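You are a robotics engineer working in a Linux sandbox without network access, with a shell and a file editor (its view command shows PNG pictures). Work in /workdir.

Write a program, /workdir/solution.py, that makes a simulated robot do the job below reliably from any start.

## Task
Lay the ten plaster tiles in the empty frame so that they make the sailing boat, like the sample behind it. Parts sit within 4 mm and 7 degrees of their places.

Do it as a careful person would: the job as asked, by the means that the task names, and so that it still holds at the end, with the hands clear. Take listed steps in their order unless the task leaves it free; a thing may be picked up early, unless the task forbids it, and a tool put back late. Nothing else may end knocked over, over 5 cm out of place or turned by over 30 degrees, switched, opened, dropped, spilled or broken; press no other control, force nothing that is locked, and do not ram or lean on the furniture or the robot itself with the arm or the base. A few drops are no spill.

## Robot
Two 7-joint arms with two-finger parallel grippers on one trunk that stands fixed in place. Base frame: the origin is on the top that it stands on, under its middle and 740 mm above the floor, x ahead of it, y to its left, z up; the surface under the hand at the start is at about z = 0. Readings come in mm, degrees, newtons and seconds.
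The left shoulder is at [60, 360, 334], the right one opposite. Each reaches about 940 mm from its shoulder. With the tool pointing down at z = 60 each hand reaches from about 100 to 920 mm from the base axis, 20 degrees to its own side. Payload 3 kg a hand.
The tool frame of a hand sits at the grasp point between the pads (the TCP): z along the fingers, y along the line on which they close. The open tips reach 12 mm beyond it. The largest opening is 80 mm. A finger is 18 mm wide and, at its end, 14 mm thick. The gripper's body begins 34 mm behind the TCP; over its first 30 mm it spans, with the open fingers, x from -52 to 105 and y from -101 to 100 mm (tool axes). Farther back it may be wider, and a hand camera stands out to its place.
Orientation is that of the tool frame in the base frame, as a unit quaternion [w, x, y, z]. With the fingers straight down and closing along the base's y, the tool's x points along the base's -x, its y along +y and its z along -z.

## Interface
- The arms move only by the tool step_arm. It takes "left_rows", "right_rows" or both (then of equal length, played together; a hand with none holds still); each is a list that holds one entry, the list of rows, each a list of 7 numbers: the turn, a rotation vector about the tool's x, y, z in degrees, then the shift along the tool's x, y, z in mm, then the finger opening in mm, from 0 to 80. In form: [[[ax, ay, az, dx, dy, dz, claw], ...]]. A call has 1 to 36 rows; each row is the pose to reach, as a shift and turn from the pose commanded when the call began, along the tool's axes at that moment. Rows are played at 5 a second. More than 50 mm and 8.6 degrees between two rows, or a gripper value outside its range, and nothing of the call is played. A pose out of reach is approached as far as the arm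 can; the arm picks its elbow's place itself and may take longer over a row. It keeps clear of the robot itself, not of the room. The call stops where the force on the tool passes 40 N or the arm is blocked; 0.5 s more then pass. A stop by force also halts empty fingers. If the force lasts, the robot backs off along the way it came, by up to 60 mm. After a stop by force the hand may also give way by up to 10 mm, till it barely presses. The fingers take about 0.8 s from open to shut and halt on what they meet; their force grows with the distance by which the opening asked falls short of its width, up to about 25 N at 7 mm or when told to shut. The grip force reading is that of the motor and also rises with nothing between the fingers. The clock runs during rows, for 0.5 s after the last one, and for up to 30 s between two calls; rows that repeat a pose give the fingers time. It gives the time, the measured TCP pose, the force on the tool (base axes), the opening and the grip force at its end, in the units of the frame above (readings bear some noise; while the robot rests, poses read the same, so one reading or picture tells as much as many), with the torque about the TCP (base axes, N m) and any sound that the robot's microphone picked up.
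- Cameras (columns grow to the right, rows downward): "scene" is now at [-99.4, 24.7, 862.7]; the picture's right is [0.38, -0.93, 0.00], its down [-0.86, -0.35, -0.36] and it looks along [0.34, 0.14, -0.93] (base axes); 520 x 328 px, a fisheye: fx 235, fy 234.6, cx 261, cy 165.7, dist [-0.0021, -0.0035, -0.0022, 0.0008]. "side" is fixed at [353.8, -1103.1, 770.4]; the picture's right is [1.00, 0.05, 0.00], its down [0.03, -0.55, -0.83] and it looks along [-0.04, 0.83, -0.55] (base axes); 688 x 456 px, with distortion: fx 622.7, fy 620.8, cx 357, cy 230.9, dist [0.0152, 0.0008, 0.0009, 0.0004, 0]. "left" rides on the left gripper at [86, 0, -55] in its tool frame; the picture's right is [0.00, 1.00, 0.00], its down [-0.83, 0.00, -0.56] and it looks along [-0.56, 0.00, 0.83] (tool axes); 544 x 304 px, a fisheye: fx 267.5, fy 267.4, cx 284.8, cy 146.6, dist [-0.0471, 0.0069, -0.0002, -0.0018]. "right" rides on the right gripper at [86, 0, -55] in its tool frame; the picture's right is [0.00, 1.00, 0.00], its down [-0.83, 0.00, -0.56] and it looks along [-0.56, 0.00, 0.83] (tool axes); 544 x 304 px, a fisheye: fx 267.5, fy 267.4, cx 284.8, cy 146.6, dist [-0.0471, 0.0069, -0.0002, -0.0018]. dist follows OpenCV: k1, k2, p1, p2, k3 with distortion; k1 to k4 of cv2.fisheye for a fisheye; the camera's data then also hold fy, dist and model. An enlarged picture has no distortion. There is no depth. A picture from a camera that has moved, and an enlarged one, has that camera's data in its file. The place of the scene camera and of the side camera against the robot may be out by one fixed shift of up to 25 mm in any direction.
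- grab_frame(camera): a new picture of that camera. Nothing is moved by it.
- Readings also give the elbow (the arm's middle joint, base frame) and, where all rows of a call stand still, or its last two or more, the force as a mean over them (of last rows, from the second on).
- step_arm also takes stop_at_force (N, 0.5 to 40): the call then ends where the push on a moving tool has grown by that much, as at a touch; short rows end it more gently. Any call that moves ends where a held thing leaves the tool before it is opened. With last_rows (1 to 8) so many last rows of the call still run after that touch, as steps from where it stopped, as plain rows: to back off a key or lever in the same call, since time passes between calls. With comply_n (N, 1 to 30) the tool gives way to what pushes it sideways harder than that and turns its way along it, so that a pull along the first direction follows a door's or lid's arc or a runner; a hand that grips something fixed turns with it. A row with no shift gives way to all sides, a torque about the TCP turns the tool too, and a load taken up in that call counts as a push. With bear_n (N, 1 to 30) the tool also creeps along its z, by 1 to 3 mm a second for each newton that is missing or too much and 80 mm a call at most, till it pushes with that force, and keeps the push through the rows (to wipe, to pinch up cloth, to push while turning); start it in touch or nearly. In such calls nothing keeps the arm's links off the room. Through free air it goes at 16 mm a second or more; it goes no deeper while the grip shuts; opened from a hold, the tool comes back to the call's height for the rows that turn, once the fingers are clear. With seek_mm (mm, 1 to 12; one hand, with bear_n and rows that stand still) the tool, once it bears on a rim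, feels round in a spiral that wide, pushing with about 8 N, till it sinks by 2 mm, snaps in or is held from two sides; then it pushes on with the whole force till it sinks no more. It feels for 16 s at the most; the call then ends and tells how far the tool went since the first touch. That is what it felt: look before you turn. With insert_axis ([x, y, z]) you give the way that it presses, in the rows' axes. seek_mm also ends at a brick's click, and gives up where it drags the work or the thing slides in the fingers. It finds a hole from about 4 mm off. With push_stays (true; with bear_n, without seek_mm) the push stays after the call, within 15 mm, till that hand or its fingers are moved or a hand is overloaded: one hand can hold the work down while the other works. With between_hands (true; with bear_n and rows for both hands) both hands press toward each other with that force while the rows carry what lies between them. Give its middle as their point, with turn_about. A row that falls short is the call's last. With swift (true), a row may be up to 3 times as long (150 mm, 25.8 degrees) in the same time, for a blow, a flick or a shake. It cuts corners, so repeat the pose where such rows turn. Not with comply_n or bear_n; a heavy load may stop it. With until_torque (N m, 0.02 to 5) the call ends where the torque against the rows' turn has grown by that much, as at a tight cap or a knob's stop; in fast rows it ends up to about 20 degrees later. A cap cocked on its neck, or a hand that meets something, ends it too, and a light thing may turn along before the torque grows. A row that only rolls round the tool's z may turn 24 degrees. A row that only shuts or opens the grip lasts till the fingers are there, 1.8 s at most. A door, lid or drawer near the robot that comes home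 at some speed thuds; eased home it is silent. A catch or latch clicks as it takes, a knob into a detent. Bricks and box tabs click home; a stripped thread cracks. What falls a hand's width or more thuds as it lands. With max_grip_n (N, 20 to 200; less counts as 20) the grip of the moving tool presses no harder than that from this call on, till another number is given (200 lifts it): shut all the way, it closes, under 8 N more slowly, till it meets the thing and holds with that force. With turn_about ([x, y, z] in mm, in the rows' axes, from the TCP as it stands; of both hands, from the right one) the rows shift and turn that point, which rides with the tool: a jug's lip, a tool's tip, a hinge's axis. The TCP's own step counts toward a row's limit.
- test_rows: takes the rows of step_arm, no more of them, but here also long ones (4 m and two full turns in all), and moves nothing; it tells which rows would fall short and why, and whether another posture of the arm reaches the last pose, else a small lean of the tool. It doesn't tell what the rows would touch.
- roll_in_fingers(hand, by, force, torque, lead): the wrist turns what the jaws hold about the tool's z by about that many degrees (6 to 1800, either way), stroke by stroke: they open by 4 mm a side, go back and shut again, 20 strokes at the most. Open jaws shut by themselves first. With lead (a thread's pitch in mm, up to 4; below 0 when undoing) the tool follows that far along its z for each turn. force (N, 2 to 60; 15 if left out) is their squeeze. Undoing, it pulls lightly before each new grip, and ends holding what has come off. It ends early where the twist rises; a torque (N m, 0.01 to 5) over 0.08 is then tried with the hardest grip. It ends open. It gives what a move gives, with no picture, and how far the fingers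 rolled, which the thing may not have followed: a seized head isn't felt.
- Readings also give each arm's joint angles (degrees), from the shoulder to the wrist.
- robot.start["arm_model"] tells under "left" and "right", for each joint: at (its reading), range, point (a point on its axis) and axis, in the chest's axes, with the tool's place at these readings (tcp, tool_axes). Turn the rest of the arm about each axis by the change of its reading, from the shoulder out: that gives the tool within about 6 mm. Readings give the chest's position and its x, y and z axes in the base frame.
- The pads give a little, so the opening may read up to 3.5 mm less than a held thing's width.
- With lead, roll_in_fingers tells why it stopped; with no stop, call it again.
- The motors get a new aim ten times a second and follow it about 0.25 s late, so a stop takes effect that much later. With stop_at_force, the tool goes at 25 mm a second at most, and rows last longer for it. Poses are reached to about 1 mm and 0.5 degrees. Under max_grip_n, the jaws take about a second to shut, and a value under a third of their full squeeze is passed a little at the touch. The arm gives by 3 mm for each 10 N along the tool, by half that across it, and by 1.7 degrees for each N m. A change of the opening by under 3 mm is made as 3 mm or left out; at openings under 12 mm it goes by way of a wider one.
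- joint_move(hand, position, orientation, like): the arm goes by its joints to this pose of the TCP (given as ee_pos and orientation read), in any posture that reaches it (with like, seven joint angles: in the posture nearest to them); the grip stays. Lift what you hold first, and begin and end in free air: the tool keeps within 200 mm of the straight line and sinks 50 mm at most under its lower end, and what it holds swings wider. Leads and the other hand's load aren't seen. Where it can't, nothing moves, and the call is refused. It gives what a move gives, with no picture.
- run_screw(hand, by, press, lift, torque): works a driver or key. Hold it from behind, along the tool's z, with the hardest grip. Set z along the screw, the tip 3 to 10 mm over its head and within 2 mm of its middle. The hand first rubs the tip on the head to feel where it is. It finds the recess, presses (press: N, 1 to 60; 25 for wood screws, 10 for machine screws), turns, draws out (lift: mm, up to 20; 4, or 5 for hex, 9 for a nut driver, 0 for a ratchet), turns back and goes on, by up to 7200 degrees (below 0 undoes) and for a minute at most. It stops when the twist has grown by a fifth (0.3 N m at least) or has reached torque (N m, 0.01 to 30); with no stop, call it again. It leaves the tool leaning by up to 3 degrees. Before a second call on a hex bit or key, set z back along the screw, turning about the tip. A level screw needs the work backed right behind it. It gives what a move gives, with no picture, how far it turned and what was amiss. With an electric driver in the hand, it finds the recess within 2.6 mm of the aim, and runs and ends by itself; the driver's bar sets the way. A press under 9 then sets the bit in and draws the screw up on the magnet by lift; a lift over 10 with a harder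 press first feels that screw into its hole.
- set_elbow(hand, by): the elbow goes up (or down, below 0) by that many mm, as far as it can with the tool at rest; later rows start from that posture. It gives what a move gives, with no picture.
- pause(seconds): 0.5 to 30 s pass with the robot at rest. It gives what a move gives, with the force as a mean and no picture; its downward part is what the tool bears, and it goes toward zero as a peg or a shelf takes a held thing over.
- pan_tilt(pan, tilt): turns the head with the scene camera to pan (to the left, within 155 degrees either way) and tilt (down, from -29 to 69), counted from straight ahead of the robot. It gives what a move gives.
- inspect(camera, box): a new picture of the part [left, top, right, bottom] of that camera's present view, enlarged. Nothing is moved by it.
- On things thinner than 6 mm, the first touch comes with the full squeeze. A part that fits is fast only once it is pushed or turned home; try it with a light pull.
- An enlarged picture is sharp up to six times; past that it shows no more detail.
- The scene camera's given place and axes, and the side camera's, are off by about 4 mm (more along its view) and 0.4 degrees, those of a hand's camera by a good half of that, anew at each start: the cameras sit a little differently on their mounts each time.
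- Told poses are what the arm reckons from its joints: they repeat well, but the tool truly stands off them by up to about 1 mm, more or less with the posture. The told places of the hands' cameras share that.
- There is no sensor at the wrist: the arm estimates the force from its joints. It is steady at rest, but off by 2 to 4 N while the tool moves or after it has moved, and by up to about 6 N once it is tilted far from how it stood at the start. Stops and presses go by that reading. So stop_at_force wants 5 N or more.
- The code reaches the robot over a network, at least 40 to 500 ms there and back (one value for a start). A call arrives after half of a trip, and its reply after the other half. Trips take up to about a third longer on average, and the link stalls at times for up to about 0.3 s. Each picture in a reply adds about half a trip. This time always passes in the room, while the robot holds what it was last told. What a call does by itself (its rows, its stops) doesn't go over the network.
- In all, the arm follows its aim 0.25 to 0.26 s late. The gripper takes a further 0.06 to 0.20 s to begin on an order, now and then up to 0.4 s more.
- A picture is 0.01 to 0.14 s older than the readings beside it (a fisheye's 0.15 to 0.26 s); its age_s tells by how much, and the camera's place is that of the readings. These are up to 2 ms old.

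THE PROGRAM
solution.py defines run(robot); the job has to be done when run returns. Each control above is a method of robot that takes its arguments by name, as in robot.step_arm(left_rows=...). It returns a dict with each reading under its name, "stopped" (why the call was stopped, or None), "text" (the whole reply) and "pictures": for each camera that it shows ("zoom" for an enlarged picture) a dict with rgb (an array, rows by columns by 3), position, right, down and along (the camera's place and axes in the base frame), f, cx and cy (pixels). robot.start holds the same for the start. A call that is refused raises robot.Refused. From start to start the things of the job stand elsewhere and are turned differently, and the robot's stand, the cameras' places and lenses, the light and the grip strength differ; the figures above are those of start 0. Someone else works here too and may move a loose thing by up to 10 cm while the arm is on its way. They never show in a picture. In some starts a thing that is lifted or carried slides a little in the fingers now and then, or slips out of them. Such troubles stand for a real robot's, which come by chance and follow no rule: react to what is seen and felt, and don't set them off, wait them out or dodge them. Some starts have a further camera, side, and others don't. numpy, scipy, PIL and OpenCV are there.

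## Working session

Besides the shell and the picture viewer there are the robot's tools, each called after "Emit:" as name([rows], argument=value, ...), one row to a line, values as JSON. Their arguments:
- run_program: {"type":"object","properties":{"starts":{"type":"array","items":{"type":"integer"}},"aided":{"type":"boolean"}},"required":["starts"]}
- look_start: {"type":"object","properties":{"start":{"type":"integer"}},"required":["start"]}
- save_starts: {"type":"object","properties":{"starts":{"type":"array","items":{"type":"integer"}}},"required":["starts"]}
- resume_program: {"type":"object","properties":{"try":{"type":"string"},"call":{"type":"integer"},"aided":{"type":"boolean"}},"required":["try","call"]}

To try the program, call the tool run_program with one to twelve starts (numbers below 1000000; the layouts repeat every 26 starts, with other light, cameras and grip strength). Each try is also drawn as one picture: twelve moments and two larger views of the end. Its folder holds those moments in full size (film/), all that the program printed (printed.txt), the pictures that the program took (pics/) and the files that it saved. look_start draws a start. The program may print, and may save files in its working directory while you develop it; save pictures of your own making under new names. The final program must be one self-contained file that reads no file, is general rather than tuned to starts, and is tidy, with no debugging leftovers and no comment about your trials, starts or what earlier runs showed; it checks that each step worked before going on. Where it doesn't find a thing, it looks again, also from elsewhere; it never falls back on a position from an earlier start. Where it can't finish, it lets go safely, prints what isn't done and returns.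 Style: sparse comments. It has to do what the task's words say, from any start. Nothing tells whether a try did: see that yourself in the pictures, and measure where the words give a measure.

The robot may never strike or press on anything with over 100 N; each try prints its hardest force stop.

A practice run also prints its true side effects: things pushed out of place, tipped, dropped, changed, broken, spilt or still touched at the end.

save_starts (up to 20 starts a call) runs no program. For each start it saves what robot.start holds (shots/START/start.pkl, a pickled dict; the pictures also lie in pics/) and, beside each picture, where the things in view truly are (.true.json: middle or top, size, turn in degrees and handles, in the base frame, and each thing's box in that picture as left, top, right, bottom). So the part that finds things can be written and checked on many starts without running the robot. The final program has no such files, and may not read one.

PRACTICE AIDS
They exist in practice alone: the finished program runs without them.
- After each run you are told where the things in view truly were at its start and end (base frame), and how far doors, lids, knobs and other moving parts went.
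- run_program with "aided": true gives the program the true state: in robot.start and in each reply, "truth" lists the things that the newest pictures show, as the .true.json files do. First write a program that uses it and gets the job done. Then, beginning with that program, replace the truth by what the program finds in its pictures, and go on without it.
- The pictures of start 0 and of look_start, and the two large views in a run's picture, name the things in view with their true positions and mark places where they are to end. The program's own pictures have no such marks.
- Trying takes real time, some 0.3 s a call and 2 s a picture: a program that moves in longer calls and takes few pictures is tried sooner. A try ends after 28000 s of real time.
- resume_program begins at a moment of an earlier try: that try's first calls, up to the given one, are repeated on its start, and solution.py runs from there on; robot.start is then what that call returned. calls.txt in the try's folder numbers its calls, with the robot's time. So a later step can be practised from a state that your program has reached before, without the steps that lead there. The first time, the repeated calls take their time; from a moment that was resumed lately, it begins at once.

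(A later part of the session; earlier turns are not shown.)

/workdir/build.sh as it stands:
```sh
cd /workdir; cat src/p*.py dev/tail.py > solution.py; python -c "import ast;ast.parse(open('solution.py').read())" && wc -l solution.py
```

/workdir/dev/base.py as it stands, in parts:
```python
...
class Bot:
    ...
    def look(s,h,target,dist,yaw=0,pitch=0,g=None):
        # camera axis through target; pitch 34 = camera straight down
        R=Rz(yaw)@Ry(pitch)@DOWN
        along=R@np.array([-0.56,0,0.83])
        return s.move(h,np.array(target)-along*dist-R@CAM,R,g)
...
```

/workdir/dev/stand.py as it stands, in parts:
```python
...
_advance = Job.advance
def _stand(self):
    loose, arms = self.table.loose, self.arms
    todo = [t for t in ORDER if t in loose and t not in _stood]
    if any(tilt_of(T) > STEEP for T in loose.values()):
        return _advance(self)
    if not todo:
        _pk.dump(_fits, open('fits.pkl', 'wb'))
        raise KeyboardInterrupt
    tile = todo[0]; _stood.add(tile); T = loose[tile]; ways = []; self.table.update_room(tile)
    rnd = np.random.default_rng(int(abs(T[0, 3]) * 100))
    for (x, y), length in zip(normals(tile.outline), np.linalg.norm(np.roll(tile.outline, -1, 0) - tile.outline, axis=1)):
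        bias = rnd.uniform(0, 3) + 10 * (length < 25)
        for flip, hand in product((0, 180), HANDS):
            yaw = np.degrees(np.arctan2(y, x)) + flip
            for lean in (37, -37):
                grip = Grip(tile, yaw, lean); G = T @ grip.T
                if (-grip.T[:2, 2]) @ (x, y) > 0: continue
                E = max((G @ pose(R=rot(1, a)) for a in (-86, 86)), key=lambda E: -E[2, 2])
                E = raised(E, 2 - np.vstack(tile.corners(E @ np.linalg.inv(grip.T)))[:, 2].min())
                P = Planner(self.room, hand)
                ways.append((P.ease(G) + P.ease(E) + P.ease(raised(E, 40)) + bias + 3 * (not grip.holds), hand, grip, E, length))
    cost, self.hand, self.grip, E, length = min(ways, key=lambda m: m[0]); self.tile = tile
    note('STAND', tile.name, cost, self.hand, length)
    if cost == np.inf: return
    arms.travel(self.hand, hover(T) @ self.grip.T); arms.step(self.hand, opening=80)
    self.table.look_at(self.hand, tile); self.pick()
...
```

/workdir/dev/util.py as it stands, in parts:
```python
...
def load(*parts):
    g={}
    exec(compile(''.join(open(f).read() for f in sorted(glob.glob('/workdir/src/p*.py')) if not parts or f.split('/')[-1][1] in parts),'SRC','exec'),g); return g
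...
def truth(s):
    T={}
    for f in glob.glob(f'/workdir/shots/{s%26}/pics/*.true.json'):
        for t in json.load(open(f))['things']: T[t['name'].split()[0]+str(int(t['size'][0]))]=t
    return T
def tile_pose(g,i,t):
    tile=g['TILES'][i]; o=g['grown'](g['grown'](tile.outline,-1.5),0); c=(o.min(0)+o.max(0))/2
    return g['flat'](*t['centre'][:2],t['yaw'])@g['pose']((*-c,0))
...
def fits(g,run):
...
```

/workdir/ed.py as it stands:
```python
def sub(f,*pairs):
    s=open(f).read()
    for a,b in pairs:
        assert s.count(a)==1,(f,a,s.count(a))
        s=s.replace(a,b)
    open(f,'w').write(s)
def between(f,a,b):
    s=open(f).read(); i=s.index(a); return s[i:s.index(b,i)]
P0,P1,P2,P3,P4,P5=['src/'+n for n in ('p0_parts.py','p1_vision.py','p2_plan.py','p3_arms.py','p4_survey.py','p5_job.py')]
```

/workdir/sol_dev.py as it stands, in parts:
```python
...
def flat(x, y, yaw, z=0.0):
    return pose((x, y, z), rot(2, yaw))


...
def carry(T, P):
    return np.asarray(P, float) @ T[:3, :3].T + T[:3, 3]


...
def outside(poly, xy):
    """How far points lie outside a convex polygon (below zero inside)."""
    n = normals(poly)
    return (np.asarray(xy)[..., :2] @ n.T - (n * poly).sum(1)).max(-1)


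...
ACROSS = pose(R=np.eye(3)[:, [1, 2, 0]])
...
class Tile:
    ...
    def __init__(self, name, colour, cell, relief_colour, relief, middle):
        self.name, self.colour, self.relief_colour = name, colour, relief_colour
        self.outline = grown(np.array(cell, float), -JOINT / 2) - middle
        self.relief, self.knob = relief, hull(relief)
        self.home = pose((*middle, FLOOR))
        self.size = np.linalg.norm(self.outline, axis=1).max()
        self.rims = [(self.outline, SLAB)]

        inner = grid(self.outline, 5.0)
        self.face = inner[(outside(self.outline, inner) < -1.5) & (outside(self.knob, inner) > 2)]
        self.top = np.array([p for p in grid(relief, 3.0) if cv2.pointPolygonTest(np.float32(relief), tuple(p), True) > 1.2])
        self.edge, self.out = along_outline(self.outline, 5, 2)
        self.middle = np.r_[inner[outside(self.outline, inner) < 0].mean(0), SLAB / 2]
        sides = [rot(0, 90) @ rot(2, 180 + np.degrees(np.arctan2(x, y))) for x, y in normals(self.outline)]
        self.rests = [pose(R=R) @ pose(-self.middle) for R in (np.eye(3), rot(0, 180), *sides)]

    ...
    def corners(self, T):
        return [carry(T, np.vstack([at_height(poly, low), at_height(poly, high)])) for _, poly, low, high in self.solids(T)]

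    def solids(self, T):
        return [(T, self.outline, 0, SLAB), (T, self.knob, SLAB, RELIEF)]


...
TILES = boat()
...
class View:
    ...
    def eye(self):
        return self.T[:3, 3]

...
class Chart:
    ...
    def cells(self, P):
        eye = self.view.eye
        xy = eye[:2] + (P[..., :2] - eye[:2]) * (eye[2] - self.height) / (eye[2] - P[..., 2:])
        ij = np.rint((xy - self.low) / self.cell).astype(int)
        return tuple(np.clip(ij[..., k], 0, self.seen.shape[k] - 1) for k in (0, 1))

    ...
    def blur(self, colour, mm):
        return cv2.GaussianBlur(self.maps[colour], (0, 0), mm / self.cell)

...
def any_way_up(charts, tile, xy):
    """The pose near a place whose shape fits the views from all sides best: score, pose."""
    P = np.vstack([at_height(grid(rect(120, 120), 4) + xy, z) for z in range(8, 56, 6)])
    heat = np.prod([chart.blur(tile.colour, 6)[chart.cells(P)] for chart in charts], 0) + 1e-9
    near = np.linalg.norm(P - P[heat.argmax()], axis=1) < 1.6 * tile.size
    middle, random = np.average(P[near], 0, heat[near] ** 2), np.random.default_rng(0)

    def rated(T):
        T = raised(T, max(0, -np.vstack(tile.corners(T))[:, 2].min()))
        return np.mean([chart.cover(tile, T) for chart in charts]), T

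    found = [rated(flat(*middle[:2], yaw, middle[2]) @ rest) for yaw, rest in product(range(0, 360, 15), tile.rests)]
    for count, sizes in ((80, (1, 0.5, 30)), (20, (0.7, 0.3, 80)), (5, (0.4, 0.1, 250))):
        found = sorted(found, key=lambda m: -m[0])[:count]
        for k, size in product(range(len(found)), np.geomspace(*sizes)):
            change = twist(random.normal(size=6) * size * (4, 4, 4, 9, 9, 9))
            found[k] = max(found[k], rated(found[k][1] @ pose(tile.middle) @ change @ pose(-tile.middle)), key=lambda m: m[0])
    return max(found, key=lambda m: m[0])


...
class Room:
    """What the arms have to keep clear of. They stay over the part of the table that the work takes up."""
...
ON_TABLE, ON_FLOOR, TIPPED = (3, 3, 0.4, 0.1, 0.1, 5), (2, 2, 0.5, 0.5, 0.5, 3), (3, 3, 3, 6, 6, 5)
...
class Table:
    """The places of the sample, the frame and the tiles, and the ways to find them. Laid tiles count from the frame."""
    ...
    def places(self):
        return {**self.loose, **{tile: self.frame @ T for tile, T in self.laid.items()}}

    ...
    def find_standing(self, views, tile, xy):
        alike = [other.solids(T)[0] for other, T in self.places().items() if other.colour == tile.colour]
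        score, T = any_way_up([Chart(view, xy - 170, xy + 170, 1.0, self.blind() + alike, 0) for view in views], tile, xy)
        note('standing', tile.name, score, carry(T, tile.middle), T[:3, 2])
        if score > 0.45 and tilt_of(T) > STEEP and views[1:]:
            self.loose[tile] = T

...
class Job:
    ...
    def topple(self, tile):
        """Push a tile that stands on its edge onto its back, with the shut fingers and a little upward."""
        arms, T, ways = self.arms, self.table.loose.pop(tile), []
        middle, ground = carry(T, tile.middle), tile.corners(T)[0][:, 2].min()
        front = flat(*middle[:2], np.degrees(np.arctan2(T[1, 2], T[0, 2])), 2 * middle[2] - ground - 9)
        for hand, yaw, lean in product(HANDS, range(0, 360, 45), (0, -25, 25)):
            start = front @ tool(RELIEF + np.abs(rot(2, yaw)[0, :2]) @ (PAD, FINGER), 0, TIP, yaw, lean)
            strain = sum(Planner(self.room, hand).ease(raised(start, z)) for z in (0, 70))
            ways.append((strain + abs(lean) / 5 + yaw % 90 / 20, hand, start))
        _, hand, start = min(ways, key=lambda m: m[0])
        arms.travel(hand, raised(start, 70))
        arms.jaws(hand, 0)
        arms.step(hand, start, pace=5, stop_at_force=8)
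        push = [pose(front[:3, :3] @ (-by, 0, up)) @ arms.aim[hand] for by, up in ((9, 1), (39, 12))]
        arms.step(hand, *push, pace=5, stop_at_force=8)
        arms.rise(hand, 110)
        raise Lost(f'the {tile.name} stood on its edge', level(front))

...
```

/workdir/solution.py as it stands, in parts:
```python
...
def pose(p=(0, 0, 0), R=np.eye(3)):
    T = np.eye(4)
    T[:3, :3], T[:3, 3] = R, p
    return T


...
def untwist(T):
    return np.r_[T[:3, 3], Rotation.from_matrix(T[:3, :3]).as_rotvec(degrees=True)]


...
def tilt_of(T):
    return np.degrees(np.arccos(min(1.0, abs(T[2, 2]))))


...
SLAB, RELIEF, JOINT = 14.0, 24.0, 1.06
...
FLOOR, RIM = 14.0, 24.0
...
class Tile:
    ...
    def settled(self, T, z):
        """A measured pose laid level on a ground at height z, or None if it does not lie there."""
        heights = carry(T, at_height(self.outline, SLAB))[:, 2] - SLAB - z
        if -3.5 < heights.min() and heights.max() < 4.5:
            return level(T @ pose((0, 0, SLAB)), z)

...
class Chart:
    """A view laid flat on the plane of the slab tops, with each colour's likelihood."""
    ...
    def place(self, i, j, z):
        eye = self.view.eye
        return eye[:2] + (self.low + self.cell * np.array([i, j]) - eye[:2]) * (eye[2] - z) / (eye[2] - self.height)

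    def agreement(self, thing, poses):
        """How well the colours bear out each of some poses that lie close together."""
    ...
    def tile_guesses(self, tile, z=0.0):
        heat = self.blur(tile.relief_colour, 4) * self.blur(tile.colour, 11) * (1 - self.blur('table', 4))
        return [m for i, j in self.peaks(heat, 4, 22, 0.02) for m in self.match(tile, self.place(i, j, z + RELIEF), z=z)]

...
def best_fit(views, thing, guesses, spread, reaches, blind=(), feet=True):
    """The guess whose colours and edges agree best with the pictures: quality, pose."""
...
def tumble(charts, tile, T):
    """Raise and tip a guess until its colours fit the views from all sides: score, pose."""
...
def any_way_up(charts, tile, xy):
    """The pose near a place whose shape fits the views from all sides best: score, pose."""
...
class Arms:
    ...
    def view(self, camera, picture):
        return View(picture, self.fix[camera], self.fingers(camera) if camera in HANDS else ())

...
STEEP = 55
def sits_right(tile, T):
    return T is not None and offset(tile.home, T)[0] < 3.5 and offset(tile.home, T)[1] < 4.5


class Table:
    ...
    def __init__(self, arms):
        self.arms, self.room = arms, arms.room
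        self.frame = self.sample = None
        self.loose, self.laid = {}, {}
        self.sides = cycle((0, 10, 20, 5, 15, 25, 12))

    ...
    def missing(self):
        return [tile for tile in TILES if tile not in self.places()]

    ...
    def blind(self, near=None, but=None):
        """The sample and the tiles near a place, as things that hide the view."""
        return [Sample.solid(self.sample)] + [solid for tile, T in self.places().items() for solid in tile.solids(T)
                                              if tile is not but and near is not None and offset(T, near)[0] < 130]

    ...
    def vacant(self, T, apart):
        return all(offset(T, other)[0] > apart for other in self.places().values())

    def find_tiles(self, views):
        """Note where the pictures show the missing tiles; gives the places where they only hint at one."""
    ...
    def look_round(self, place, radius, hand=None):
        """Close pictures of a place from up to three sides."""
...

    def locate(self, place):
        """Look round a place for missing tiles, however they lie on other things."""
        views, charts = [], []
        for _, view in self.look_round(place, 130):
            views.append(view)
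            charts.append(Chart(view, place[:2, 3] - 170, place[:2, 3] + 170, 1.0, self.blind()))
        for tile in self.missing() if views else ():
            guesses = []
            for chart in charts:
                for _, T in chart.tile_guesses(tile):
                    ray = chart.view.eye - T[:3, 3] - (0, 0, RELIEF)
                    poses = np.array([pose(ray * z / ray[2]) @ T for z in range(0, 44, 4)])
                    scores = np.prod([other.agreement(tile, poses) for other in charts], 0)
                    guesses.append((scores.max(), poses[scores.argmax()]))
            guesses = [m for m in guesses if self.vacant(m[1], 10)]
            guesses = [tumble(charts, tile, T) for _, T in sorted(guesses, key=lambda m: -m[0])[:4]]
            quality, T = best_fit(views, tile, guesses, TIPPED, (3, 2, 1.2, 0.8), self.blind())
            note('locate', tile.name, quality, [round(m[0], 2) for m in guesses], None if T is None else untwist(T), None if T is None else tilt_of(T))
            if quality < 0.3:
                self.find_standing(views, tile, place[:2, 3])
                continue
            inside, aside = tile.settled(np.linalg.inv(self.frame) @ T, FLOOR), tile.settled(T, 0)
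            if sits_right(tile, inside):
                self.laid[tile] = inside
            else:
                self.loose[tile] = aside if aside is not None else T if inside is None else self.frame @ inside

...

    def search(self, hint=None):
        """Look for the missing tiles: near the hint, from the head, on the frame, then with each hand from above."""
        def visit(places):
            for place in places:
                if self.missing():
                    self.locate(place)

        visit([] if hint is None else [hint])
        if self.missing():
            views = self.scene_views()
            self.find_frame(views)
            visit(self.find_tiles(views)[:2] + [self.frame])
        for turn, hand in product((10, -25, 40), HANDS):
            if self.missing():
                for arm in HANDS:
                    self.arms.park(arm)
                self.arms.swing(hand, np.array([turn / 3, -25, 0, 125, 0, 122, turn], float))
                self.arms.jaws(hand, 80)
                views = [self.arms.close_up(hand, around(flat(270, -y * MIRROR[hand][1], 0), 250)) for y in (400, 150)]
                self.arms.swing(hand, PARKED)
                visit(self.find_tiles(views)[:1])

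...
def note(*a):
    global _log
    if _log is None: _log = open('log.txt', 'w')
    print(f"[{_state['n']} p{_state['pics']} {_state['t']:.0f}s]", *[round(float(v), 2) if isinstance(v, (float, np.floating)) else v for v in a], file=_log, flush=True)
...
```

View /workdir/v.png

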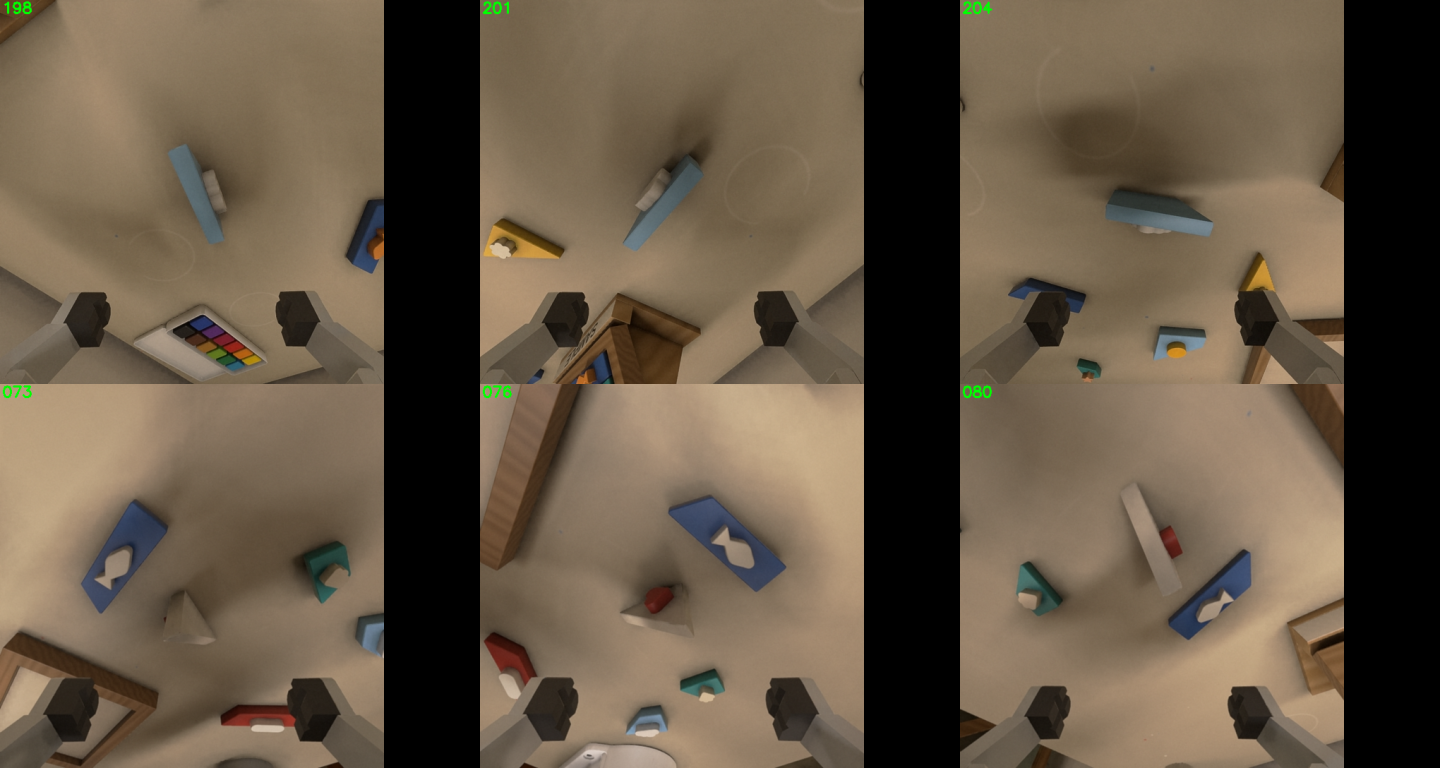

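```bash
cd /workdir && cat > e6.py <<'EOF'
from ed import *
sub(P5,('''        middle, ground = carry(T, tile.middle), tile.corners(T)[0][:, 2].min()
        front = flat(*middle[:2], np.degrees(np.arctan2(T[1, 2], T[0, 2])), 2 * middle[2] - ground - 9)
''','''        x, y, z = carry(T, tile.middle)
        top = z + (outside(tile.outline, tile.middle + np.outer(range(60), T[2, :3])) < 0).sum()
        front = flat(x, y, np.degrees(np.arctan2(T[1, 2], T[0, 2])), top - 12)
'''))
sub(P4,("        alike = [other.solids(T)[0] for other, T in self.places().items() if other.colour == tile.colour]\n",
'''        alike = [solid for other, T in self.places().items()
                 for solid, colour in zip(other.solids(T), other.colours) if colour in tile.colours]
'''))
sub(P0,("        self.name, self.colour, self.relief_colour = name, colour, relief_colour\n",
"        self.name, self.colour, self.relief_colour = name, colour, relief_colour\n        self.colours = colour, relief_colour\n"))
sub(P1,("    heat = np.prod([chart.blur(tile.colour, 6)[chart.cells(P)] for chart in charts], 0) + 1e-9\n",
"    heat = np.prod([0.03 + sum((chart.blur(colour, 5)[chart.cells(P)] - 0.2).clip(0) for colour in tile.colours)\n                    for chart in charts], 0)\n"))
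EOF
python e6.py && cat > t41.py <<'EOF'
from dev.util import *
import os
g=load(); g['note']=lambda *a:print('   ',*a); globals().update({k:v for k,v in g.items() if not k.startswith('__')})
for run in sys.argv[1:]:
    done=set(); s=int(run.split('start')[1]); TR=truth(s)
    for r in fits(g,run):
        if r['thing']<0 or tuple(r['spread'])!=TIPPED or len(r['reaches'])!=4 or (r['n'],r['thing']) in done or len(done)>=int(os.environ.get('N',5)): continue
        done.add((r['n'],r['thing'])); V=r['get'](); tile=r['obj']
        class A: pass
        arms=A(); arms.room=Room(); tb=Table(arms); tb.sample=r['blind'][0][0]@np.linalg.inv(ACROSS)
        tb.loose={TILES[i]:tile_pose(g,i,TR[k]) for i,k in enumerate(KEY) if TILES[i] is not tile}
        xy=np.mean([v.eye[:2]-v.T[:2,2]*v.eye[2]/v.T[2,2] for v in V],0); print(r['n'],xy); tb.find_standing(V,tile,xy)
EOF
python t41.py 031_start4 031_start114; N=2 python t41.py 029_start112
```

```text
63 [ 336.46 -171.5 ]
    standing heart sail tile 0.3839103162227813 [ 312.29 -145.27   21.45] [ 0.24  0.97 -0.06]
83 [ 332.04 -121.15]
    standing heart sail tile 0.35729656144487265 [ 312.87 -144.77   20.47] [0.19 0.98 0.03]
95 [ 163.91 -122.35]
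    standing heart sail tile 0.4514923708229215 [ 288.34 -129.26   31.21] [-0.16 -0.99 -0.03]
109 [ 275.16 -147.02]
    standing heart sail tile 0.5164573432049939 [ 311.17 -146.15   21.19] [ 0.29  0.95 -0.11]
125 [ 311.9  -132.86]
    standing heart sail tile 0.5366856261614753 [ 307.9  -171.37    7.33] [ 0. -0.  1.]
53 [ 272.99 -384.64]
    standing small-cloud sky tile 0.7329849479746944 [ 239.17 -399.3     7.36] [-0.01  0.    1.  ]
81 [413.1  248.76]
    standing orange-fish sea tile 0.7889878518687 [412.75 284.26  10.84] [-0.91  0.42 -0.02]
95 [411.41 283.77]
    standing orange-fish sea tile 0.7167473336604683 [429.6 275.6   9. ] [ 0.12 -0.07  0.99]
128 [ 385.17 -480.7 ]
    standing shell wave tile 0.7266214712151996 [ 368.76 -434.1    20.33] [ 0.08  1.   -0.  ]
143 [ 401.05 -405.51]
    standing shell wave tile 0.7514366014722231 [ 365.84 -456.22    7.83] [-0.05  0.    1.  ]
244 [396.25 270.21]
    standing star wave tile 0.8239041639582793 [338.45 193.16  14.93] [-0.89  0.44  0.06]
263 [305.45  90.41]
    standing star wave tile 0.7704304885603198 [339.23 193.83  14.85] [-0.92  0.38 -0.  ]
```

```bash
cd /workdir && cat > e7.py <<'EOF'
from ed import *
sub(P4,(between(P4,"    def locate(","    def search("),'''    def lying_pose(self, views, charts, tile):
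        """The best pose for a tile that lies face up, perhaps tipped or on other things: quality, pose."""
        guesses = []
        for chart in charts:
            for _, T in chart.tile_guesses(tile):
                ray = chart.view.eye - T[:3, 3] - (0, 0, RELIEF)
                poses = np.array([pose(ray * z / ray[2]) @ T for z in range(0, 44, 4)])
                scores = np.prod([other.agreement(tile, poses) for other in charts], 0)
                guesses.append((scores.max(), poses[scores.argmax()]))
        guesses = sorted((m for m in guesses if self.vacant(m[1], 10)), key=lambda m: -m[0])[:4]
        return best_fit(views, tile, [tumble(charts, tile, T) for _, T in guesses], TIPPED, (3, 2, 1.2, 0.8), self.blind())

    def fallen_pose(self, views, tile, xy):
        alike = [solid for other, T in self.places().items()
                 for solid, colour in zip(other.solids(T), other.colours) if colour in tile.colours]
        return any_way_up([Chart(view, xy - 170, xy + 170, 1.0, self.blind() + alike, 0) for view in views], tile, xy)

    def locate(self, place, again=True):
        """Look round a place for missing tiles, however they lie; what shows only faintly gets a second look."""
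        views, xy, faint = [view for _, view in self.look_round(place, 130)], place[:2, 3], None
        charts = [Chart(view, xy - 170, xy + 170, 1.0, self.blind()) for view in views]
        for tile in self.missing() if views else ():
            quality, T = self.lying_pose(views, charts, tile)
            note('locate', tile.name, quality, None if T is None else untwist(T), None if T is None else tilt_of(T))
            if quality > 0.3 and tilt_of(T) < STEEP:
                inside, aside = tile.settled(np.linalg.inv(self.frame) @ T, FLOOR), tile.settled(T, 0)
                if sits_right(tile, inside):
                    self.laid[tile] = inside
                else:
                    self.loose[tile] = aside if aside is not None else T if inside is None else self.frame @ inside
            elif views[1:]:
                score, T = self.fallen_pose(views, tile, xy)
                note('fallen', tile.name, score, carry(T, tile.middle), T[:3, 2])
                if score > 0.45 and tilt_of(T) > STEEP and np.linalg.norm(T[:2, 3] - xy) < 70:
                    self.loose[tile] = T
                elif score > 0.33:
                    faint = flat(*T[:2, 3], 0)
        if again and faint is not None:
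            self.locate(faint, False)

'''),
('''            for place in places:
                if self.missing():
                    self.locate(place)

        visit([] if hint is None else [hint])
''','''            for place in places:
                if self.missing() and place is not None:
                    self.locate(place)

        visit([hint])
        self.hints = {tile: self.hints.get(tile, hint) for tile in self.missing()}
'''),
("visit(self.find_tiles(views)[:2] + [self.frame])","visit([*self.find_tiles(views)[:2], self.frame, *self.hints.values()])"),
("self.loose, self.laid = {}, {}","self.loose, self.laid, self.hints = {}, {}, {}"))
EOF
python e7.py && sed -i 's/def _stand(self):/def _stand(self):/' dev/stand.py && sh build.sh && grep -n "def lying_pose" -A3 solution.py | head -3
```

```text
1741 solution.py
1230:    def lying_pose(self, views, charts, tile):
1231-        """The best pose for a tile that lies face up, perhaps tipped or on other things: quality, pose."""
1232-        guesses = []
```

```bash
cd /workdir && cat > e8.py <<'EOF'
from ed import *
sub(P4,(between(P4,"            if quality > 0.3 and tilt_of(T) < STEEP:","        if again and faint"),'''            score, fallen = self.fallen_pose(views, tile, xy) if quality < 0.45 and views[1:] else (0, None)
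            note('fallen', score, None if fallen is None else (carry(fallen, tile.middle), fallen[:3, 2]))
            if score > max(0.45, quality + 0.2) and tilt_of(fallen) > STEEP and np.linalg.norm(fallen[:2, 3] - xy) < 70:
                self.loose[tile] = fallen
            elif quality > 0.3:
                inside, aside = tile.settled(np.linalg.inv(self.frame) @ T, FLOOR), tile.settled(T, 0)
                if sits_right(tile, inside):
                    self.laid[tile] = inside
                else:
                    self.loose[tile] = aside if aside is not None else T if inside is None else self.frame @ inside
            elif score > 0.33:
                faint = flat(*fallen[:2, 3], 0)
'''))
EOF
python e8.py && sh build.sh && cat t20.py && (OMP_NUM_THREADS=1 timeout 560 python t20.py $(seq 0 2 25) > o0.txt 2>&1 &) ; cd /workdir; OMP_NUM_THREADS=1 timeout 560 python t20.py $(seq 1 2 25) > o1.txt 2>&1; sleep 5; cut -c1-200 o0.txt o1.txt | tail -40
```

```text
1740 solution.py
# offline planning harness
from dev.util import *
g=load(); g['note']=lambda *a:None; globals().update({k:v for k,v in g.items() if not k.startswith('__')})
def make(s,seed=None):
    T=truth(s); job=Job.__new__(Job)
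    class A: pass
    arms=A(); arms.room=Room()
    job.arms=arms; job.table=Table(arms); job.room=arms.room; job.hand=None; job.failed=Counter()
    S=T.get('sample202',{'centre':[600,80],'yaw':-90}); tb=job.table
    tb.sample=flat(*S['centre'][:2],S['yaw']); F=T['plaque202']
    tb.frame=flat(*F['centre'][:2],S['yaw']+wrap(2*(F['yaw']-S['yaw']))/2)
    tb.loose={TILES[i]:tile_pose(g,i,T[k]) for i,k in enumerate(KEY)}
    if seed is not None:
        r=np.random.default_rng(seed)
        for t in tb.loose: tb.loose[t]=tb.loose[t]@flat(*r.normal(size=2)*1.5,r.normal()*2)
    job.room.limit=np.array([tb.sample[0,3]+150,max([510]+[P[1,3]+150 for P in tb.loose.values()])])
    return job
if __name__=='__main__':
  for s in map(int,sys.argv[1:]):
    job=make(s); tb=job.table; out=[]; t0=time.time(); n=0
    while tb.loose and n<20:
        n+=1
        for tile in [t for t in ORDER if t in tb.loose]:
            t=time.time(); way=job.plan(tile)
            P=tb.loose[tile]; d=min(np.hypot(P[0,3]-60,abs(P[1,3])-360),999)
            if way:
                pl=Planner(job.room,way[0]); H=pose(*forward(way[0],PARKED)); ok=[pl.route(H,pose(*forward(way[0],way[2])),PARKED,way[2])[1] is not None or pl.sweep(PARKED,way[2]) is not None]
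                if not all(ok): out.append(f'  APPROACH {TILES.index(tile)} {ok} {way[2].round()}')
                hand,grip,q,target=way; job.hand=hand
                if target[2,3]>5:
                    del tb.loose[tile]; tb.laid[tile]=tile.home
                    if grip.flaw>1.9: out.append(f"  flawed {TILES.index(tile)} {hand} {grip.yaw} {key_of(grip.T)[4]:.0f} {grip.flaw:.1f} {q.round().astype(int)} {Planner(job.room,hand).clearance(q[None])[0]:.0f}")
                else:
                    out.append(f'  relay {TILES.index(tile)} {P[:2,3].round()} d{d:.0f} {hand} yaw {grip.yaw} lean {key_of(grip.T)[4]:.0f} holds {grip.holds} dw {grip.width-grip.least:.0f} q {q.round().astype(int)} -> {target[:2,3]} {time.time()-t:.0f}s'); tb.loose[tile]=target
                break
            out.append(f'  NO PLAN {TILES.index(tile)} {P[:2,3].round()} d{d:.0f} {time.time()-t:.0f}s')
        else: break
    print(s,'left',[TILES.index(t) for t in tb.loose],'moves',n,'%.0fs'%(time.time()-t0)); print('\n'.join(dict.fromkeys(out)),flush=True)
5 left [] moves 13 13s
  relay 5 [ 218. -384.] d159 left yaw 140 lean -22 holds False dw 8 q [ 42  72  52  67 -32  59 -78] -> [ 225. -210.] 2s
  relay 3 [157. 274.] d129 right yaw 250 lean -37 holds True dw 0 q [  42   44   36  108   23   35 -108] -> [260. 245.] 3s
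  relay 4 [ 151. -247.] d146 left yaw 90 lean -30 holds True dw 0 q [  37   43   41  113    7   34 -100] -> [ 400. -175.] 2s
7 left [] moves 13 18s
  relay 0 [292. 260.] d253 right yaw 0 lean 0 holds True dw 0 q [ 53  41  17 100 -17  41 -14] -> [260. 105.] 4s
  relay 5 [ 294. -412.] d239 left yaw 180 lean 12 holds True dw 0 q [  56   66   31   62  -42   51 -138] -> [ 400. -280.] 3s
  relay 4 [ 201. -291.] d157 left yaw 0 lean 37 holds True dw 0 q [ 39  46  40 118  21  -4 112] -> [190.  70.] 2s
9 left [] moves 14 22s
  relay 0 [419. 506.] d387 left yaw 270 lean 0 holds True dw 0 q [-20   7  -2 158   1  15 -46] -> [330.   0.] 4s
  relay 1 [424.  63.] d470 right yaw 270 lean -12 holds True dw 0 q [ 65  25 -15 130 -10  18  62] -> [365.   0.] 4s
  relay 5 [ 145. -175.] d204 left yaw 0 lean 30 holds True dw 0 q [ 50  31  24 119  21  46  50] -> [365.   0.] 4s
  relay 7 [226. 392.] d169 right yaw 190 lean -22 holds True dw 0 q [ 48  68  41  64 -19  58 -84] -> [330.   0.] 3s
  flawed 4 right 90 0 2.6 [ 56   9  19 156 -11  16 -90] 18
11 left [] moves 13 14s
  relay 0 [321. 415.] d267 right yaw 0 lean -12 holds True dw 0 q [ 56  67  26  57 -26  49  -8] -> [470. -70.] 3s
  relay 5 [ 210. -302.] d161 left yaw 90 lean -22 holds True dw 0 q [ 36  51  42 101 -16  35 -70] -> [ 260. -245.] 2s
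  relay 3 [250. 411.] d197 right yaw 144 lean 30 holds True dw 0 q [57 65 24 62 11 51 92] -> [365. -70.] 3s
13 left [] moves 13 18s
  relay 0 [325. 440.] d277 left yaw 270 lean 30 holds True dw 0 q [-27   4  14 158 -13  48  -6] -> [365. 315.] 3s
  relay 5 [ 234. -313.] d181 left yaw 180 lean -12 holds True dw 0 q [ 34  61  51  87 -39  55 -80] -> [ 260. -280.] 3s
  relay 3 [254. 445.] d212 left yaw 108 lean 37 holds True dw 0 q [  4   1 -25 164  -3  52  -2] -> [365. 315.] 3s
15 left [] moves 12 15s
  flawed 5 left 270 0 2.2 [ 45  74  55  60 -57  70 -94] 24
  relay 3 [159. 266.] d137 right yaw 0 lean -30 holds True dw 0 q [ 38  42  40 118  10  17 -80] -> [190. 175.] 3s
  relay 4 [ 137. -224.] d156 left yaw 180 lean -12 holds True dw 0 q [ 81  28   1 124  21  20 -60] -> [190.   0.] 4s
17 left [] moves 11 13s
  relay 5 [ 150. -250.] d142 left yaw 160 lean -22 holds False dw 2 q [ 64  32  18 125  10   4 -38] -> [ 260. -280.] 2s
  flawed 5 left 90 0 2.2 [  50   44   26   97  -26   44 -132] 27
19 left [] moves 13 17s
  relay 0 [307. 478.] d274 left yaw 270 lean 30 holds True dw 0 q [ -2   3 -18 159 -13  47 -10] -> [330. 315.] 2s
  relay 3 [299. 573.] d320 left yaw 180 lean 12 holds True dw 0 q [-72   2  30 162  -2  28   2] -> [330. 315.] 4s
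  relay 7 [220. 417.] d170 right yaw 290 lean 30 holds True dw 0 q [60 64 22 64 13 50 92] -> [365. 315.] 2s
21 left [] moves 12 12s
  relay 3 [164. 274.] d135 right yaw 288 lean -30 holds True dw 0 q [ 39  45  39 109   6  32 -94] -> [260. 175.] 3s
  relay 4 [ 127. -173.] d199 left yaw 180 lean -12 holds True dw 0 q [ 76  22   7 134  23  17 -70] -> [ 400. -210.] 3s
23 left [] moves 10 8s

25 left [] moves 10 6s
  flawed 6 left 90 0 2.6 [  0   9  -4 156   2  15 -32] 50
```

```bash
cd /workdir && grep -c "left \[\]" o0.txt o1.txt; grep "NO PLAN\|APPROACH\|left \[[0-9]" o0.txt o1.txt; cp solution.py sol_dev.py && sed -i 's/for a in (-86, 86)/for a in (-80, 80)/' dev/stand.py && cat dev/stand.py >> solution.py
```

```text
o0.txt:13
o1.txt:13
```

Emit:
run_program(starts=[114,119,120], aided=true)

```text
start 114: the program ran to its end; ended at 2204 s after 1243 calls; force stops 0; side effects: none; picture: runs/032_start114/film.png
truly, at the start (base frame, mm): plaque frame middle [239.0, -75.0, 12.0], turned 180.0 degrees; sea tile middle [391.0, 294.0, 12.0], turned 63.0 degrees; sea tile middle [454.0, -304.0, 12.0], turned 68.0 degrees; wave tile middle [371.0, -414.0, 12.0], turned -94.0 degrees; wave tile middle [244.0, 272.0, 12.0], turned -176.0 degrees; hull tile middle [168.0, -258.0, 12.0], turned 98.0 degrees; sail tile middle [271.0, -224.0, 12.0], turned 70.0 degrees; sail tile middle [435.0, 12.0, 12.0], turned -104.0 degrees; sky tile middle [241.0, -403.0, 12.0], turned -37.0 degrees; sky tile middle [514.0, 135.0, 12.0], turned -100.0 degrees; sky tile middle [302.0, 120.0, 12.0], turned -13.0 degrees; art brush middle [703.0, -525.0, 125.0], turned 5.0 degrees; sample plaque middle [588.0, -127.0, 93.0], turned -100.0 degrees; art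 brush middle [710.0, -535.0, 126.0], turned 8.0 degrees; art brush middle [705.0, -552.0, 126.0], turned -41.0 degrees; tall glass middle [688.0, -539.0, 75.0], turned -90.0 degrees
truly, at the end (base frame, mm): plaque frame middle [239.0, -75.0, 12.0], turned 180.0 degrees; sea tile middle [336.0, 322.0, 12.0], turned 61.0 degrees; sea tile middle [454.0, -304.0, 12.0], turned 68.0 degrees; wave tile middle [372.0, -399.0, 12.0], turned 90.0 degrees; wave tile middle [244.0, 272.0, 12.0], turned -176.0 degrees; hull tile middle [168.0, -258.0, 12.0], turned 98.0 degrees; sail tile middle [271.0, -224.0, 12.0], turned 70.0 degrees; sail tile middle [425.0, -56.0, 12.0], turned -97.0 degrees; sky tile middle [241.0, -403.0, 12.0], turned -37.0 degrees; sky tile middle [503.0, 77.0, 12.0], turned -98.0 degrees; sky tile middle [250.0, 133.0, 12.0], turned -15.0 degrees
Setback: stood orange-fish sea tile.
Setback: the orange-fish sea tile stood on its edge.
Setback: stood shell wave tile.
Setback: stood large-cloud sky tile.
Setback: stood sun sky tile.
Setback: the sun sky tile stood on its edge.
Setback: stood flower sail tile.
Setback: the flower sail tile stood on its edge.
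Setback: the flower sail tile stood on its edge.
Setback: the flower sail tile stood on its edge.
Setback: the flower sail tile stood on its edge.
Setback: there is no free way.

start 119: the program ran to its end; ended at 417 s after 194 calls; force stops 0; side effects: none; picture: runs/032_start119/film.png
truly, at the start (base frame, mm): plaque frame middle [327.0, -81.0, 12.0], turned 54.0 degrees; sea tile middle [336.0, 231.0, 12.0], turned 87.0 degrees; sea tile middle [441.0, -282.0, 12.0], turned -123.0 degrees; wave tile middle [437.0, -375.0, 12.0], turned -80.0 degrees; wave tile middle [161.0, 262.0, 12.0], turned 139.0 degrees; hull tile middle [138.0, -224.0, 12.0], turned 57.0 degrees; sail tile middle [269.0, -286.0, 12.0], turned 30.0 degrees; sail tile middle [301.0, 132.0, 12.0], turned -137.0 degrees; sky tile middle [270.0, -386.0, 12.0], turned -98.0 degrees; sky tile middle [394.0, 247.0, 12.0], turned -92.0 degrees; sky tile middle [135.0, 87.0, 12.0], turned -11.0 degrees; sample plaque middle [569.0, 46.0, 93.0], turned -68.0 degrees; art brush middle [703.0, -525.0, 125.0], turned 5.0 degrees; art brush middle [695.0, -559.0, 126.0], turned -72.0 degrees; art brush middle [710.0, -536.0, 126.0], turned 8.0 degrees; art brush middle [705.0, -553.0, 126.0], turned -41.0 degrees
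truly, at the end (base frame, mm): plaque frame middle [327.0, -81.0, 12.0], turned 54.0 degrees; sea tile middle [514.0, 276.0, 12.0], turned 130.0 degrees; sea tile middle [441.0, -282.0, 12.0], turned -123.0 degrees; wave tile middle [437.0, -375.0, 12.0], turned -80.0 degrees; wave tile middle [161.0, 262.0, 12.0], turned 139.0 degrees; hull tile middle [138.0, -224.0, 12.0], turned 57.0 degrees; sail tile middle [269.0, -286.0, 12.0], turned 30.0 degrees; sail tile middle [301.0, 132.0, 12.0], turned -137.0 degrees; sky tile middle [270.0, -386.0, 12.0], turned -98.0 degrees; sky tile middle [534.0, 306.0, 12.0], turned -47.0 degrees; sky tile middle [135.0, 87.0, 12.0], turned -11.0 degrees
Setback: stood orange-fish sea tile.
Setback: the orange-fish sea tile stood on its edge.
Setback: the orange-fish sea tile stood on its edge.
Setback: the orange-fish sea tile stood on its edge.
Setback: the orange-fish sea tile stood on its edge.
Setback: the orange-fish sea tile stood on its edge.
Setback: the orange-fish sea tile stood on its edge.
Setback: the orange-fish sea tile stood on its edge.
Setback: the orange-fish sea tile stood on its edge.
Not laid: orange-fish sea tile, white-fish sea tile, shell wave tile, star wave tile, hull tile, small-cloud sky tile, large-cloud sky tile, sun sky tile, heart sail tile, flower sail tile.

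start 120: the program ran to its end; ended at 471 s after 254 calls; force stops 0; side effects: none; picture: runs/032_start120/film.png
truly, at the start (base frame, mm): plaque frame middle [264.0, -21.0, 12.0], turned -153.0 degrees; sea tile middle [402.0, 285.0, 12.0], turned 91.0 degrees; sea tile middle [515.0, -167.0, 12.0], turned -80.0 degrees; wave tile middle [473.0, -334.0, 12.0], turned 34.0 degrees; wave tile middle [108.0, 174.0, 12.0], turned 31.0 degrees; hull tile middle [216.0, -232.0, 12.0], turned 70.0 degrees; sail tile middle [364.0, -224.0, 12.0], turned 86.0 degrees; sail tile middle [320.0, 162.0, 12.0], turned -152.0 degrees; sky tile middle [279.0, -409.0, 12.0], turned 91.0 degrees; sky tile middle [471.0, 319.0, 12.0], turned -110.0 degrees; sky tile middle [222.0, 164.0, 12.0], turned 4.0 degrees; sample plaque middle [571.0, 52.0, 93.0], turned -100.0 degrees; art brush middle [703.0, -475.0, 125.0], turned 5.0 degrees; art brush middle [695.0, -508.0, 126.0], turned -72.0 degrees; art brush middle [710.0, -485.0, 126.0], turned 8.0 degrees; art brush middle [705.0, -502.0, 126.0], turned -41.0 degrees
truly, at the end (base frame, mm): plaque frame middle [264.0, -21.0, 12.0], turned -153.0 degrees; sea tile middle [402.0, 285.0, 12.0], turned 91.0 degrees; sea tile middle [515.0, -167.0, 12.0], turned -80.0 degrees; wave tile middle [506.0, -377.0, 12.0], turned 33.0 degrees; wave tile middle [108.0, 174.0, 12.0], turned 31.0 degrees; hull tile middle [216.0, -232.0, 12.0], turned 70.0 degrees; sail tile middle [316.0, -222.0, 12.0], turned 83.0 degrees; sail tile middle [343.0, 123.0, 12.0], turned -151.0 degrees; sky tile middle [279.0, -409.0, 12.0], turned 91.0 degrees; sky tile middle [471.0, 319.0, 12.0], turned -110.0 degrees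; sky tile middle [251.0, 198.0, 12.0], turned -7.0 degrees; sample plaque middle [571.0, 52.0, 93.0], turned -100.0 degrees; art brush middle [703.0, -475.0, 125.0], turned 5.0 degrees; tall glass middle [688.0, -489.0, 75.0], turned -90.0 degrees; art brush middle [710.0, -485.0, 126.0], turned 8.0 degrees; art brush middle [695.0, -508.0, 126.0], turned -72.0 degrees
Setback: stood shell wave tile.
Setback: the shell wave tile stood on its edge.
Setback: stood sun sky tile.
Setback: the sun sky tile stood on its edge.
Setback: stood flower sail tile.
Setback: stood heart sail tile.
Setback: the heart sail tile stood on its edge.
```

```bash
cd /workdir; for r in 114 119; do grep -v "found\|calib\| inf \|look \|grip\|STAND\|scene fr" runs/032_start$r/log.txt | sed 's/array//g' | cut -c1-150 | head -$((r==114?64:22)); echo; done; tail -4 runs/032_start114/log.txt | cut -c1-200
```

```text
[54 p18 95s] locate small-cloud sky tile 0.82 [ 238.53 -398.3     0.46   -1.48   -1.76  -37.33] 2.26
[54 p18 95s] fallen 0 None
[69 p20 124s]   stood [365.81 306.48  17.94] [ 0.87 -0.46  0.17]
[72 p20 130s] TROUBLE stood orange-fish sea tile 
[81 p23 140s] locate orange-fish sea tile 0.27 [ 363.1   305.26   -0.71   -6.85   46.08 -101.91] 40.34
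[81 p23 140s] fallen 0.77 (([366.58, 306.44,  15.52]), ([ 0.88, -0.47, -0.11]))
[86 p23 158s] TROUBLE the orange-fish sea tile stood on its edge 
[96 p26 175s] locate orange-fish sea tile 0.6 [332.62 319.64  -0.78   1.23   0.55  60.95] 1.28
[96 p26 175s] fallen 0 None
[110 p28 200s]   stood [ 369.74 -435.86   22.61] [0.06 0.98 0.17]
[113 p28 205s] TROUBLE stood shell wave tile 
[128 p31 233s] locate shell wave tile 0.1 [ 361.84 -408.05    3.06    0.01  -24.2     0.65] 24.2
[128 p31 233s] fallen 0.91 (([ 371.53, -399.76,   17.38]), ([ 0.05, -0.03, -1.  ]))
[138 p34 251s] locate shell wave tile 0.15 [ 367.7  -392.57    9.68  -52.29   -4.77  129.34] 41.34
[138 p34 251s] fallen 0.92 (([ 371.15, -400.72,   17.74]), ([ 0.09,  0.01, -1.  ]))
[155 p41 278s] locate shell wave tile 0.0 None None
[155 p41 278s] fallen 0.1 (([300.19, -33.03,  10.31]), ([ 0.16, -0.12,  0.98]))
[167 p44 302s] locate shell wave tile 0.17 [ 369.93 -387.97    6.45  -25.63    3.43  -96.16] 22.87
[167 p44 302s] fallen 0.9 (([ 371.42, -400.78,   17.99]), ([ 0.14, -0.12, -0.98]))
[178 p47 325s] locate shell wave tile 0.16 [ 371.61 -421.09    7.87    0.9    -8.08   84.77] 7.41
[178 p47 325s] fallen 0.9 (([ 370.92, -400.11,   17.86]), ([ 0.11, -0.15, -0.98]))
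[201 p54 363s] locate shell wave tile 0.16 [ 369.99 -394.78   12.99  -54.04   -6.46  130.16] 42.66
[201 p54 363s] fallen 0.91 (([ 371.35, -399.9 ,   17.78]), ([ 0.1 , -0.06, -0.99]))
[212 p57 387s] locate shell wave tile 0.17 [ 371.62 -407.27   10.12   32.76  -37.86   93.08] 44.36
[212 p57 387s] fallen 0.9 (([ 370.82, -400.64,   17.51]), ([ 0.05,  0.02, -1.  ]))
[245 p68 436s] locate shell wave tile 0.15 [ 350.51 -388.98    8.14   -6.99    4.53   17.31] 8.3
[245 p68 436s] fallen 0.91 (([ 371.27, -400.05,   17.59]), ([ 0.02, -0.08, -1.  ]))
[255 p71 455s] locate shell wave tile 0.13 [ 362.44 -391.5     5.16   11.89  -27.75   17.51] 30.07
[255 p71 455s] fallen 0.91 (([ 371.34, -400.6 ,   18.03]), ([ 0.09,  0.09, -0.99]))
[267 p73 480s] STOPPED step_arm stopped in row 14 (left hand): the arm was blocked (forearm on something outside); the commanded pose is now t
[268 p73 483s]   stood [513.08 111.62  42.45] [0.16 0.94 0.31]
[270 p73 486s] STOPPED step_arm stopped in row 3 (left hand): the arm was blocked; the commanded pose is now the measured one
[271 p73 488s] TROUBLE stood large-cloud sky tile 
[282 p76 506s] locate shell wave tile 0.09 [505.04  87.17   0.63  -0.18   3.79 131.89] 3.01
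[282 p76 506s] fallen 0.31 (([506.55,  95.94,  21.84]), ([ 0.03, -0.77,  0.63]))
[282 p76 506s] locate large-cloud sky tile 0.83 [507.86  81.47   0.15   1.27  -0.42 -97.9 ] 1.18
[282 p76 506s] fallen 0 None
[301 p83 541s] locate shell wave tile 0.0 None None
[301 p83 541s] fallen 0.1 (([ 190.  , -103.49,   16.38]), ([-0.37, -0.31,  0.88]))
[313 p86 564s] locate shell wave tile 0.15 [ 370.72 -383.61    8.75   -5.26    4.39  -94.05] 6.11
[313 p86 564s] fallen 0.91 (([ 371.06, -400.64,   18.01]), ([ 0.12,  0.02, -0.99]))
[324 p89 587s] locate shell wave tile 0.15 [ 372.27 -423.6     9.     -5.44   -5.19   85.98] 6.84
[324 p89 587s] fallen 0.91 (([ 371.29, -400.27,   17.17]), ([ 0.02,  0.01, -1.  ]))
[367 p104 648s] locate shell wave tile 0.14 [ 370.6  -414.74    6.98   19.89  -11.64   86.53] 20.89
[367 p104 648s] fallen 0.9 (([ 370.92, -399.34,   17.1 ]), ([-0.01, -0.01, -1.  ]))
[377 p107 667s] locate shell wave tile 0.11 [ 372.14 -383.34    5.53   -9.57   10.25   86.12] 12.73
[377 p107 667s] fallen 0.9 (([ 371.09, -400.5 ,   17.2 ]), ([-0.02,  0.  , -1.  ]))
[390 p109 694s]   stood [286.1  130.09  30.53] [ 0.96 -0.22  0.18]
[393 p109 700s] TROUBLE stood sun sky tile 
[404 p112 719s] locate shell wave tile 0.17 [244.25 292.87   0.47   0.54  30.26 -69.86] 28.37
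[404 p112 719s] fallen 0.25 (([296.46, 146.09,  27.42]), ([-0.12,  0.98, -0.13]))
[404 p112 719s] locate sun sky tile 0.12 [293.64 125.97  14.5   28.97  28.05  70.63] 37.7
[404 p112 719s] fallen 0.62 (([289.96, 128.39,  28.59]), ([ 0.98, -0.2 , -0.05]))
[422 p119 751s] locate shell wave tile 0.0 None None
[422 p119 751s] fallen 0.1 (([285.43, -35.7 ,  12.41]), ([ 0.23, -0.15,  0.96]))
[434 p122 776s] locate shell wave tile 0.15 [ 370.79 -387.21    7.07  -10.93   -0.76  -95.63] 9.72
[434 p122 776s] fallen 0.9 (([ 371.02, -400.57,   18.37]), ([ 0.19, -0.08, -0.98]))
[445 p125 800s] locate shell wave tile 0.12 [ 371.61 -418.31    6.56   11.35  -10.97   88.1 ] 14.27
[445 p125 800s] fallen 0.91 (([ 371.17, -400.14,   17.79]), ([ 0.1 , -0.07, -0.99]))
[487 p140 857s] locate shell wave tile 0.14 [ 354.04 -392.3     7.39  -18.25   -1.19   14.86] 18.23
[487 p140 857s] fallen 0.9 (([ 371.33, -400.55,   17.37]), ([ 0.04, -0.05, -1.  ]))
[498 p143 880s] locate shell wave tile 0.12 [ 370.2  -420.08    6.42    9.36   12.31  -86.8 ] 14.02
[498 p143 880s] fallen 0.91 (([ 371.32, -400.04,   17.9 ]), ([ 0.08, -0.15, -0.99]))
[504 p143 899s] TROUBLE the sun sky tile stood on its edge 

[50 p14 92s]   stood [363.77 229.84  13.97] [-0.99  0.02  0.17]
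[53 p14 98s] TROUBLE stood orange-fish sea tile 
[64 p17 117s] locate orange-fish sea tile 0.24 [368.07 225.33   2.99 -37.87 -28.49  84.02] 42.99
[64 p17 117s] fallen 0.73 (([363.11, 231.69,  12.16]), ([-0.99,  0.  ,  0.17]))
[69 p17 136s] TROUBLE the orange-fish sea tile stood on its edge 
[80 p20 157s] locate orange-fish sea tile 0.29 [382.38 225.36  10.82 -51.08 -46.66  81.27] 62.69
[80 p20 157s] fallen 0.77 (([374.11, 231.84,  11.59]), ([-0.99, -0.01,  0.11]))
[85 p20 174s] TROUBLE the orange-fish sea tile stood on its edge 
[96 p23 193s] locate orange-fish sea tile 0.25 [401.8  228.85   1.19 -24.49 -48.17  82.19] 49.14
[96 p23 193s] fallen 0.74 (([396.78, 231.29,  12.14]), ([-0.98, -0.17,  0.13]))
[101 p23 211s] TROUBLE the orange-fish sea tile stood on its edge 
[111 p26 228s] locate orange-fish sea tile 0.24 [419.44 233.73  -1.29  -4.14 -45.29  82.92] 41.38
[111 p26 228s] fallen 0.76 (([418.22, 233.62,  11.14]), ([-0.97, -0.23, -0.02]))
[116 p26 246s] TROUBLE the orange-fish sea tile stood on its edge 
[126 p29 263s] locate orange-fish sea tile 0.17 [442.53 240.58   0.88 -16.99 -42.97  95.79] 40.7
[126 p29 263s] fallen 0.74 (([440.63, 240.11,  10.87]), ([-0.95, -0.3 , -0.01]))
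[134 p29 287s] TROUBLE the orange-fish sea tile stood on its edge 
[145 p32 305s] locate orange-fish sea tile 0.2 [469.97 247.13   1.62 -23.16 -56.27  96.15] 53.22
[145 p32 305s] fallen 0.76 (([463.03, 246.62,  11.21]), ([-0.92, -0.38, -0.05]))
[153 p32 328s] TROUBLE the orange-fish sea tile stood on its edge 
[165 p35 346s] locate orange-fish sea tile 0.15 [482.84 246.59  -0.23 -29.17  -1.01 128.18] 23.36
[165 p35 346s] fallen 0.78 (([483.28, 256.72,  11.48]), ([-0.88, -0.48,  0.04]))

[1241 p364 2195s] locate shell wave tile 0.14 [ 371.52 -415.07    5.63   26.99   16.21  -93.51] 28.01
[1241 p364 2195s] fallen 0.9 (array([ 371.11, -399.74,   17.42]), array([-0.  , -0.06, -1.  ]))
[1241 p364 2195s] STAND heart sail tile 5.54 left 68.5
[1243 p364 2204s] TROUBLE there is no free way 
```

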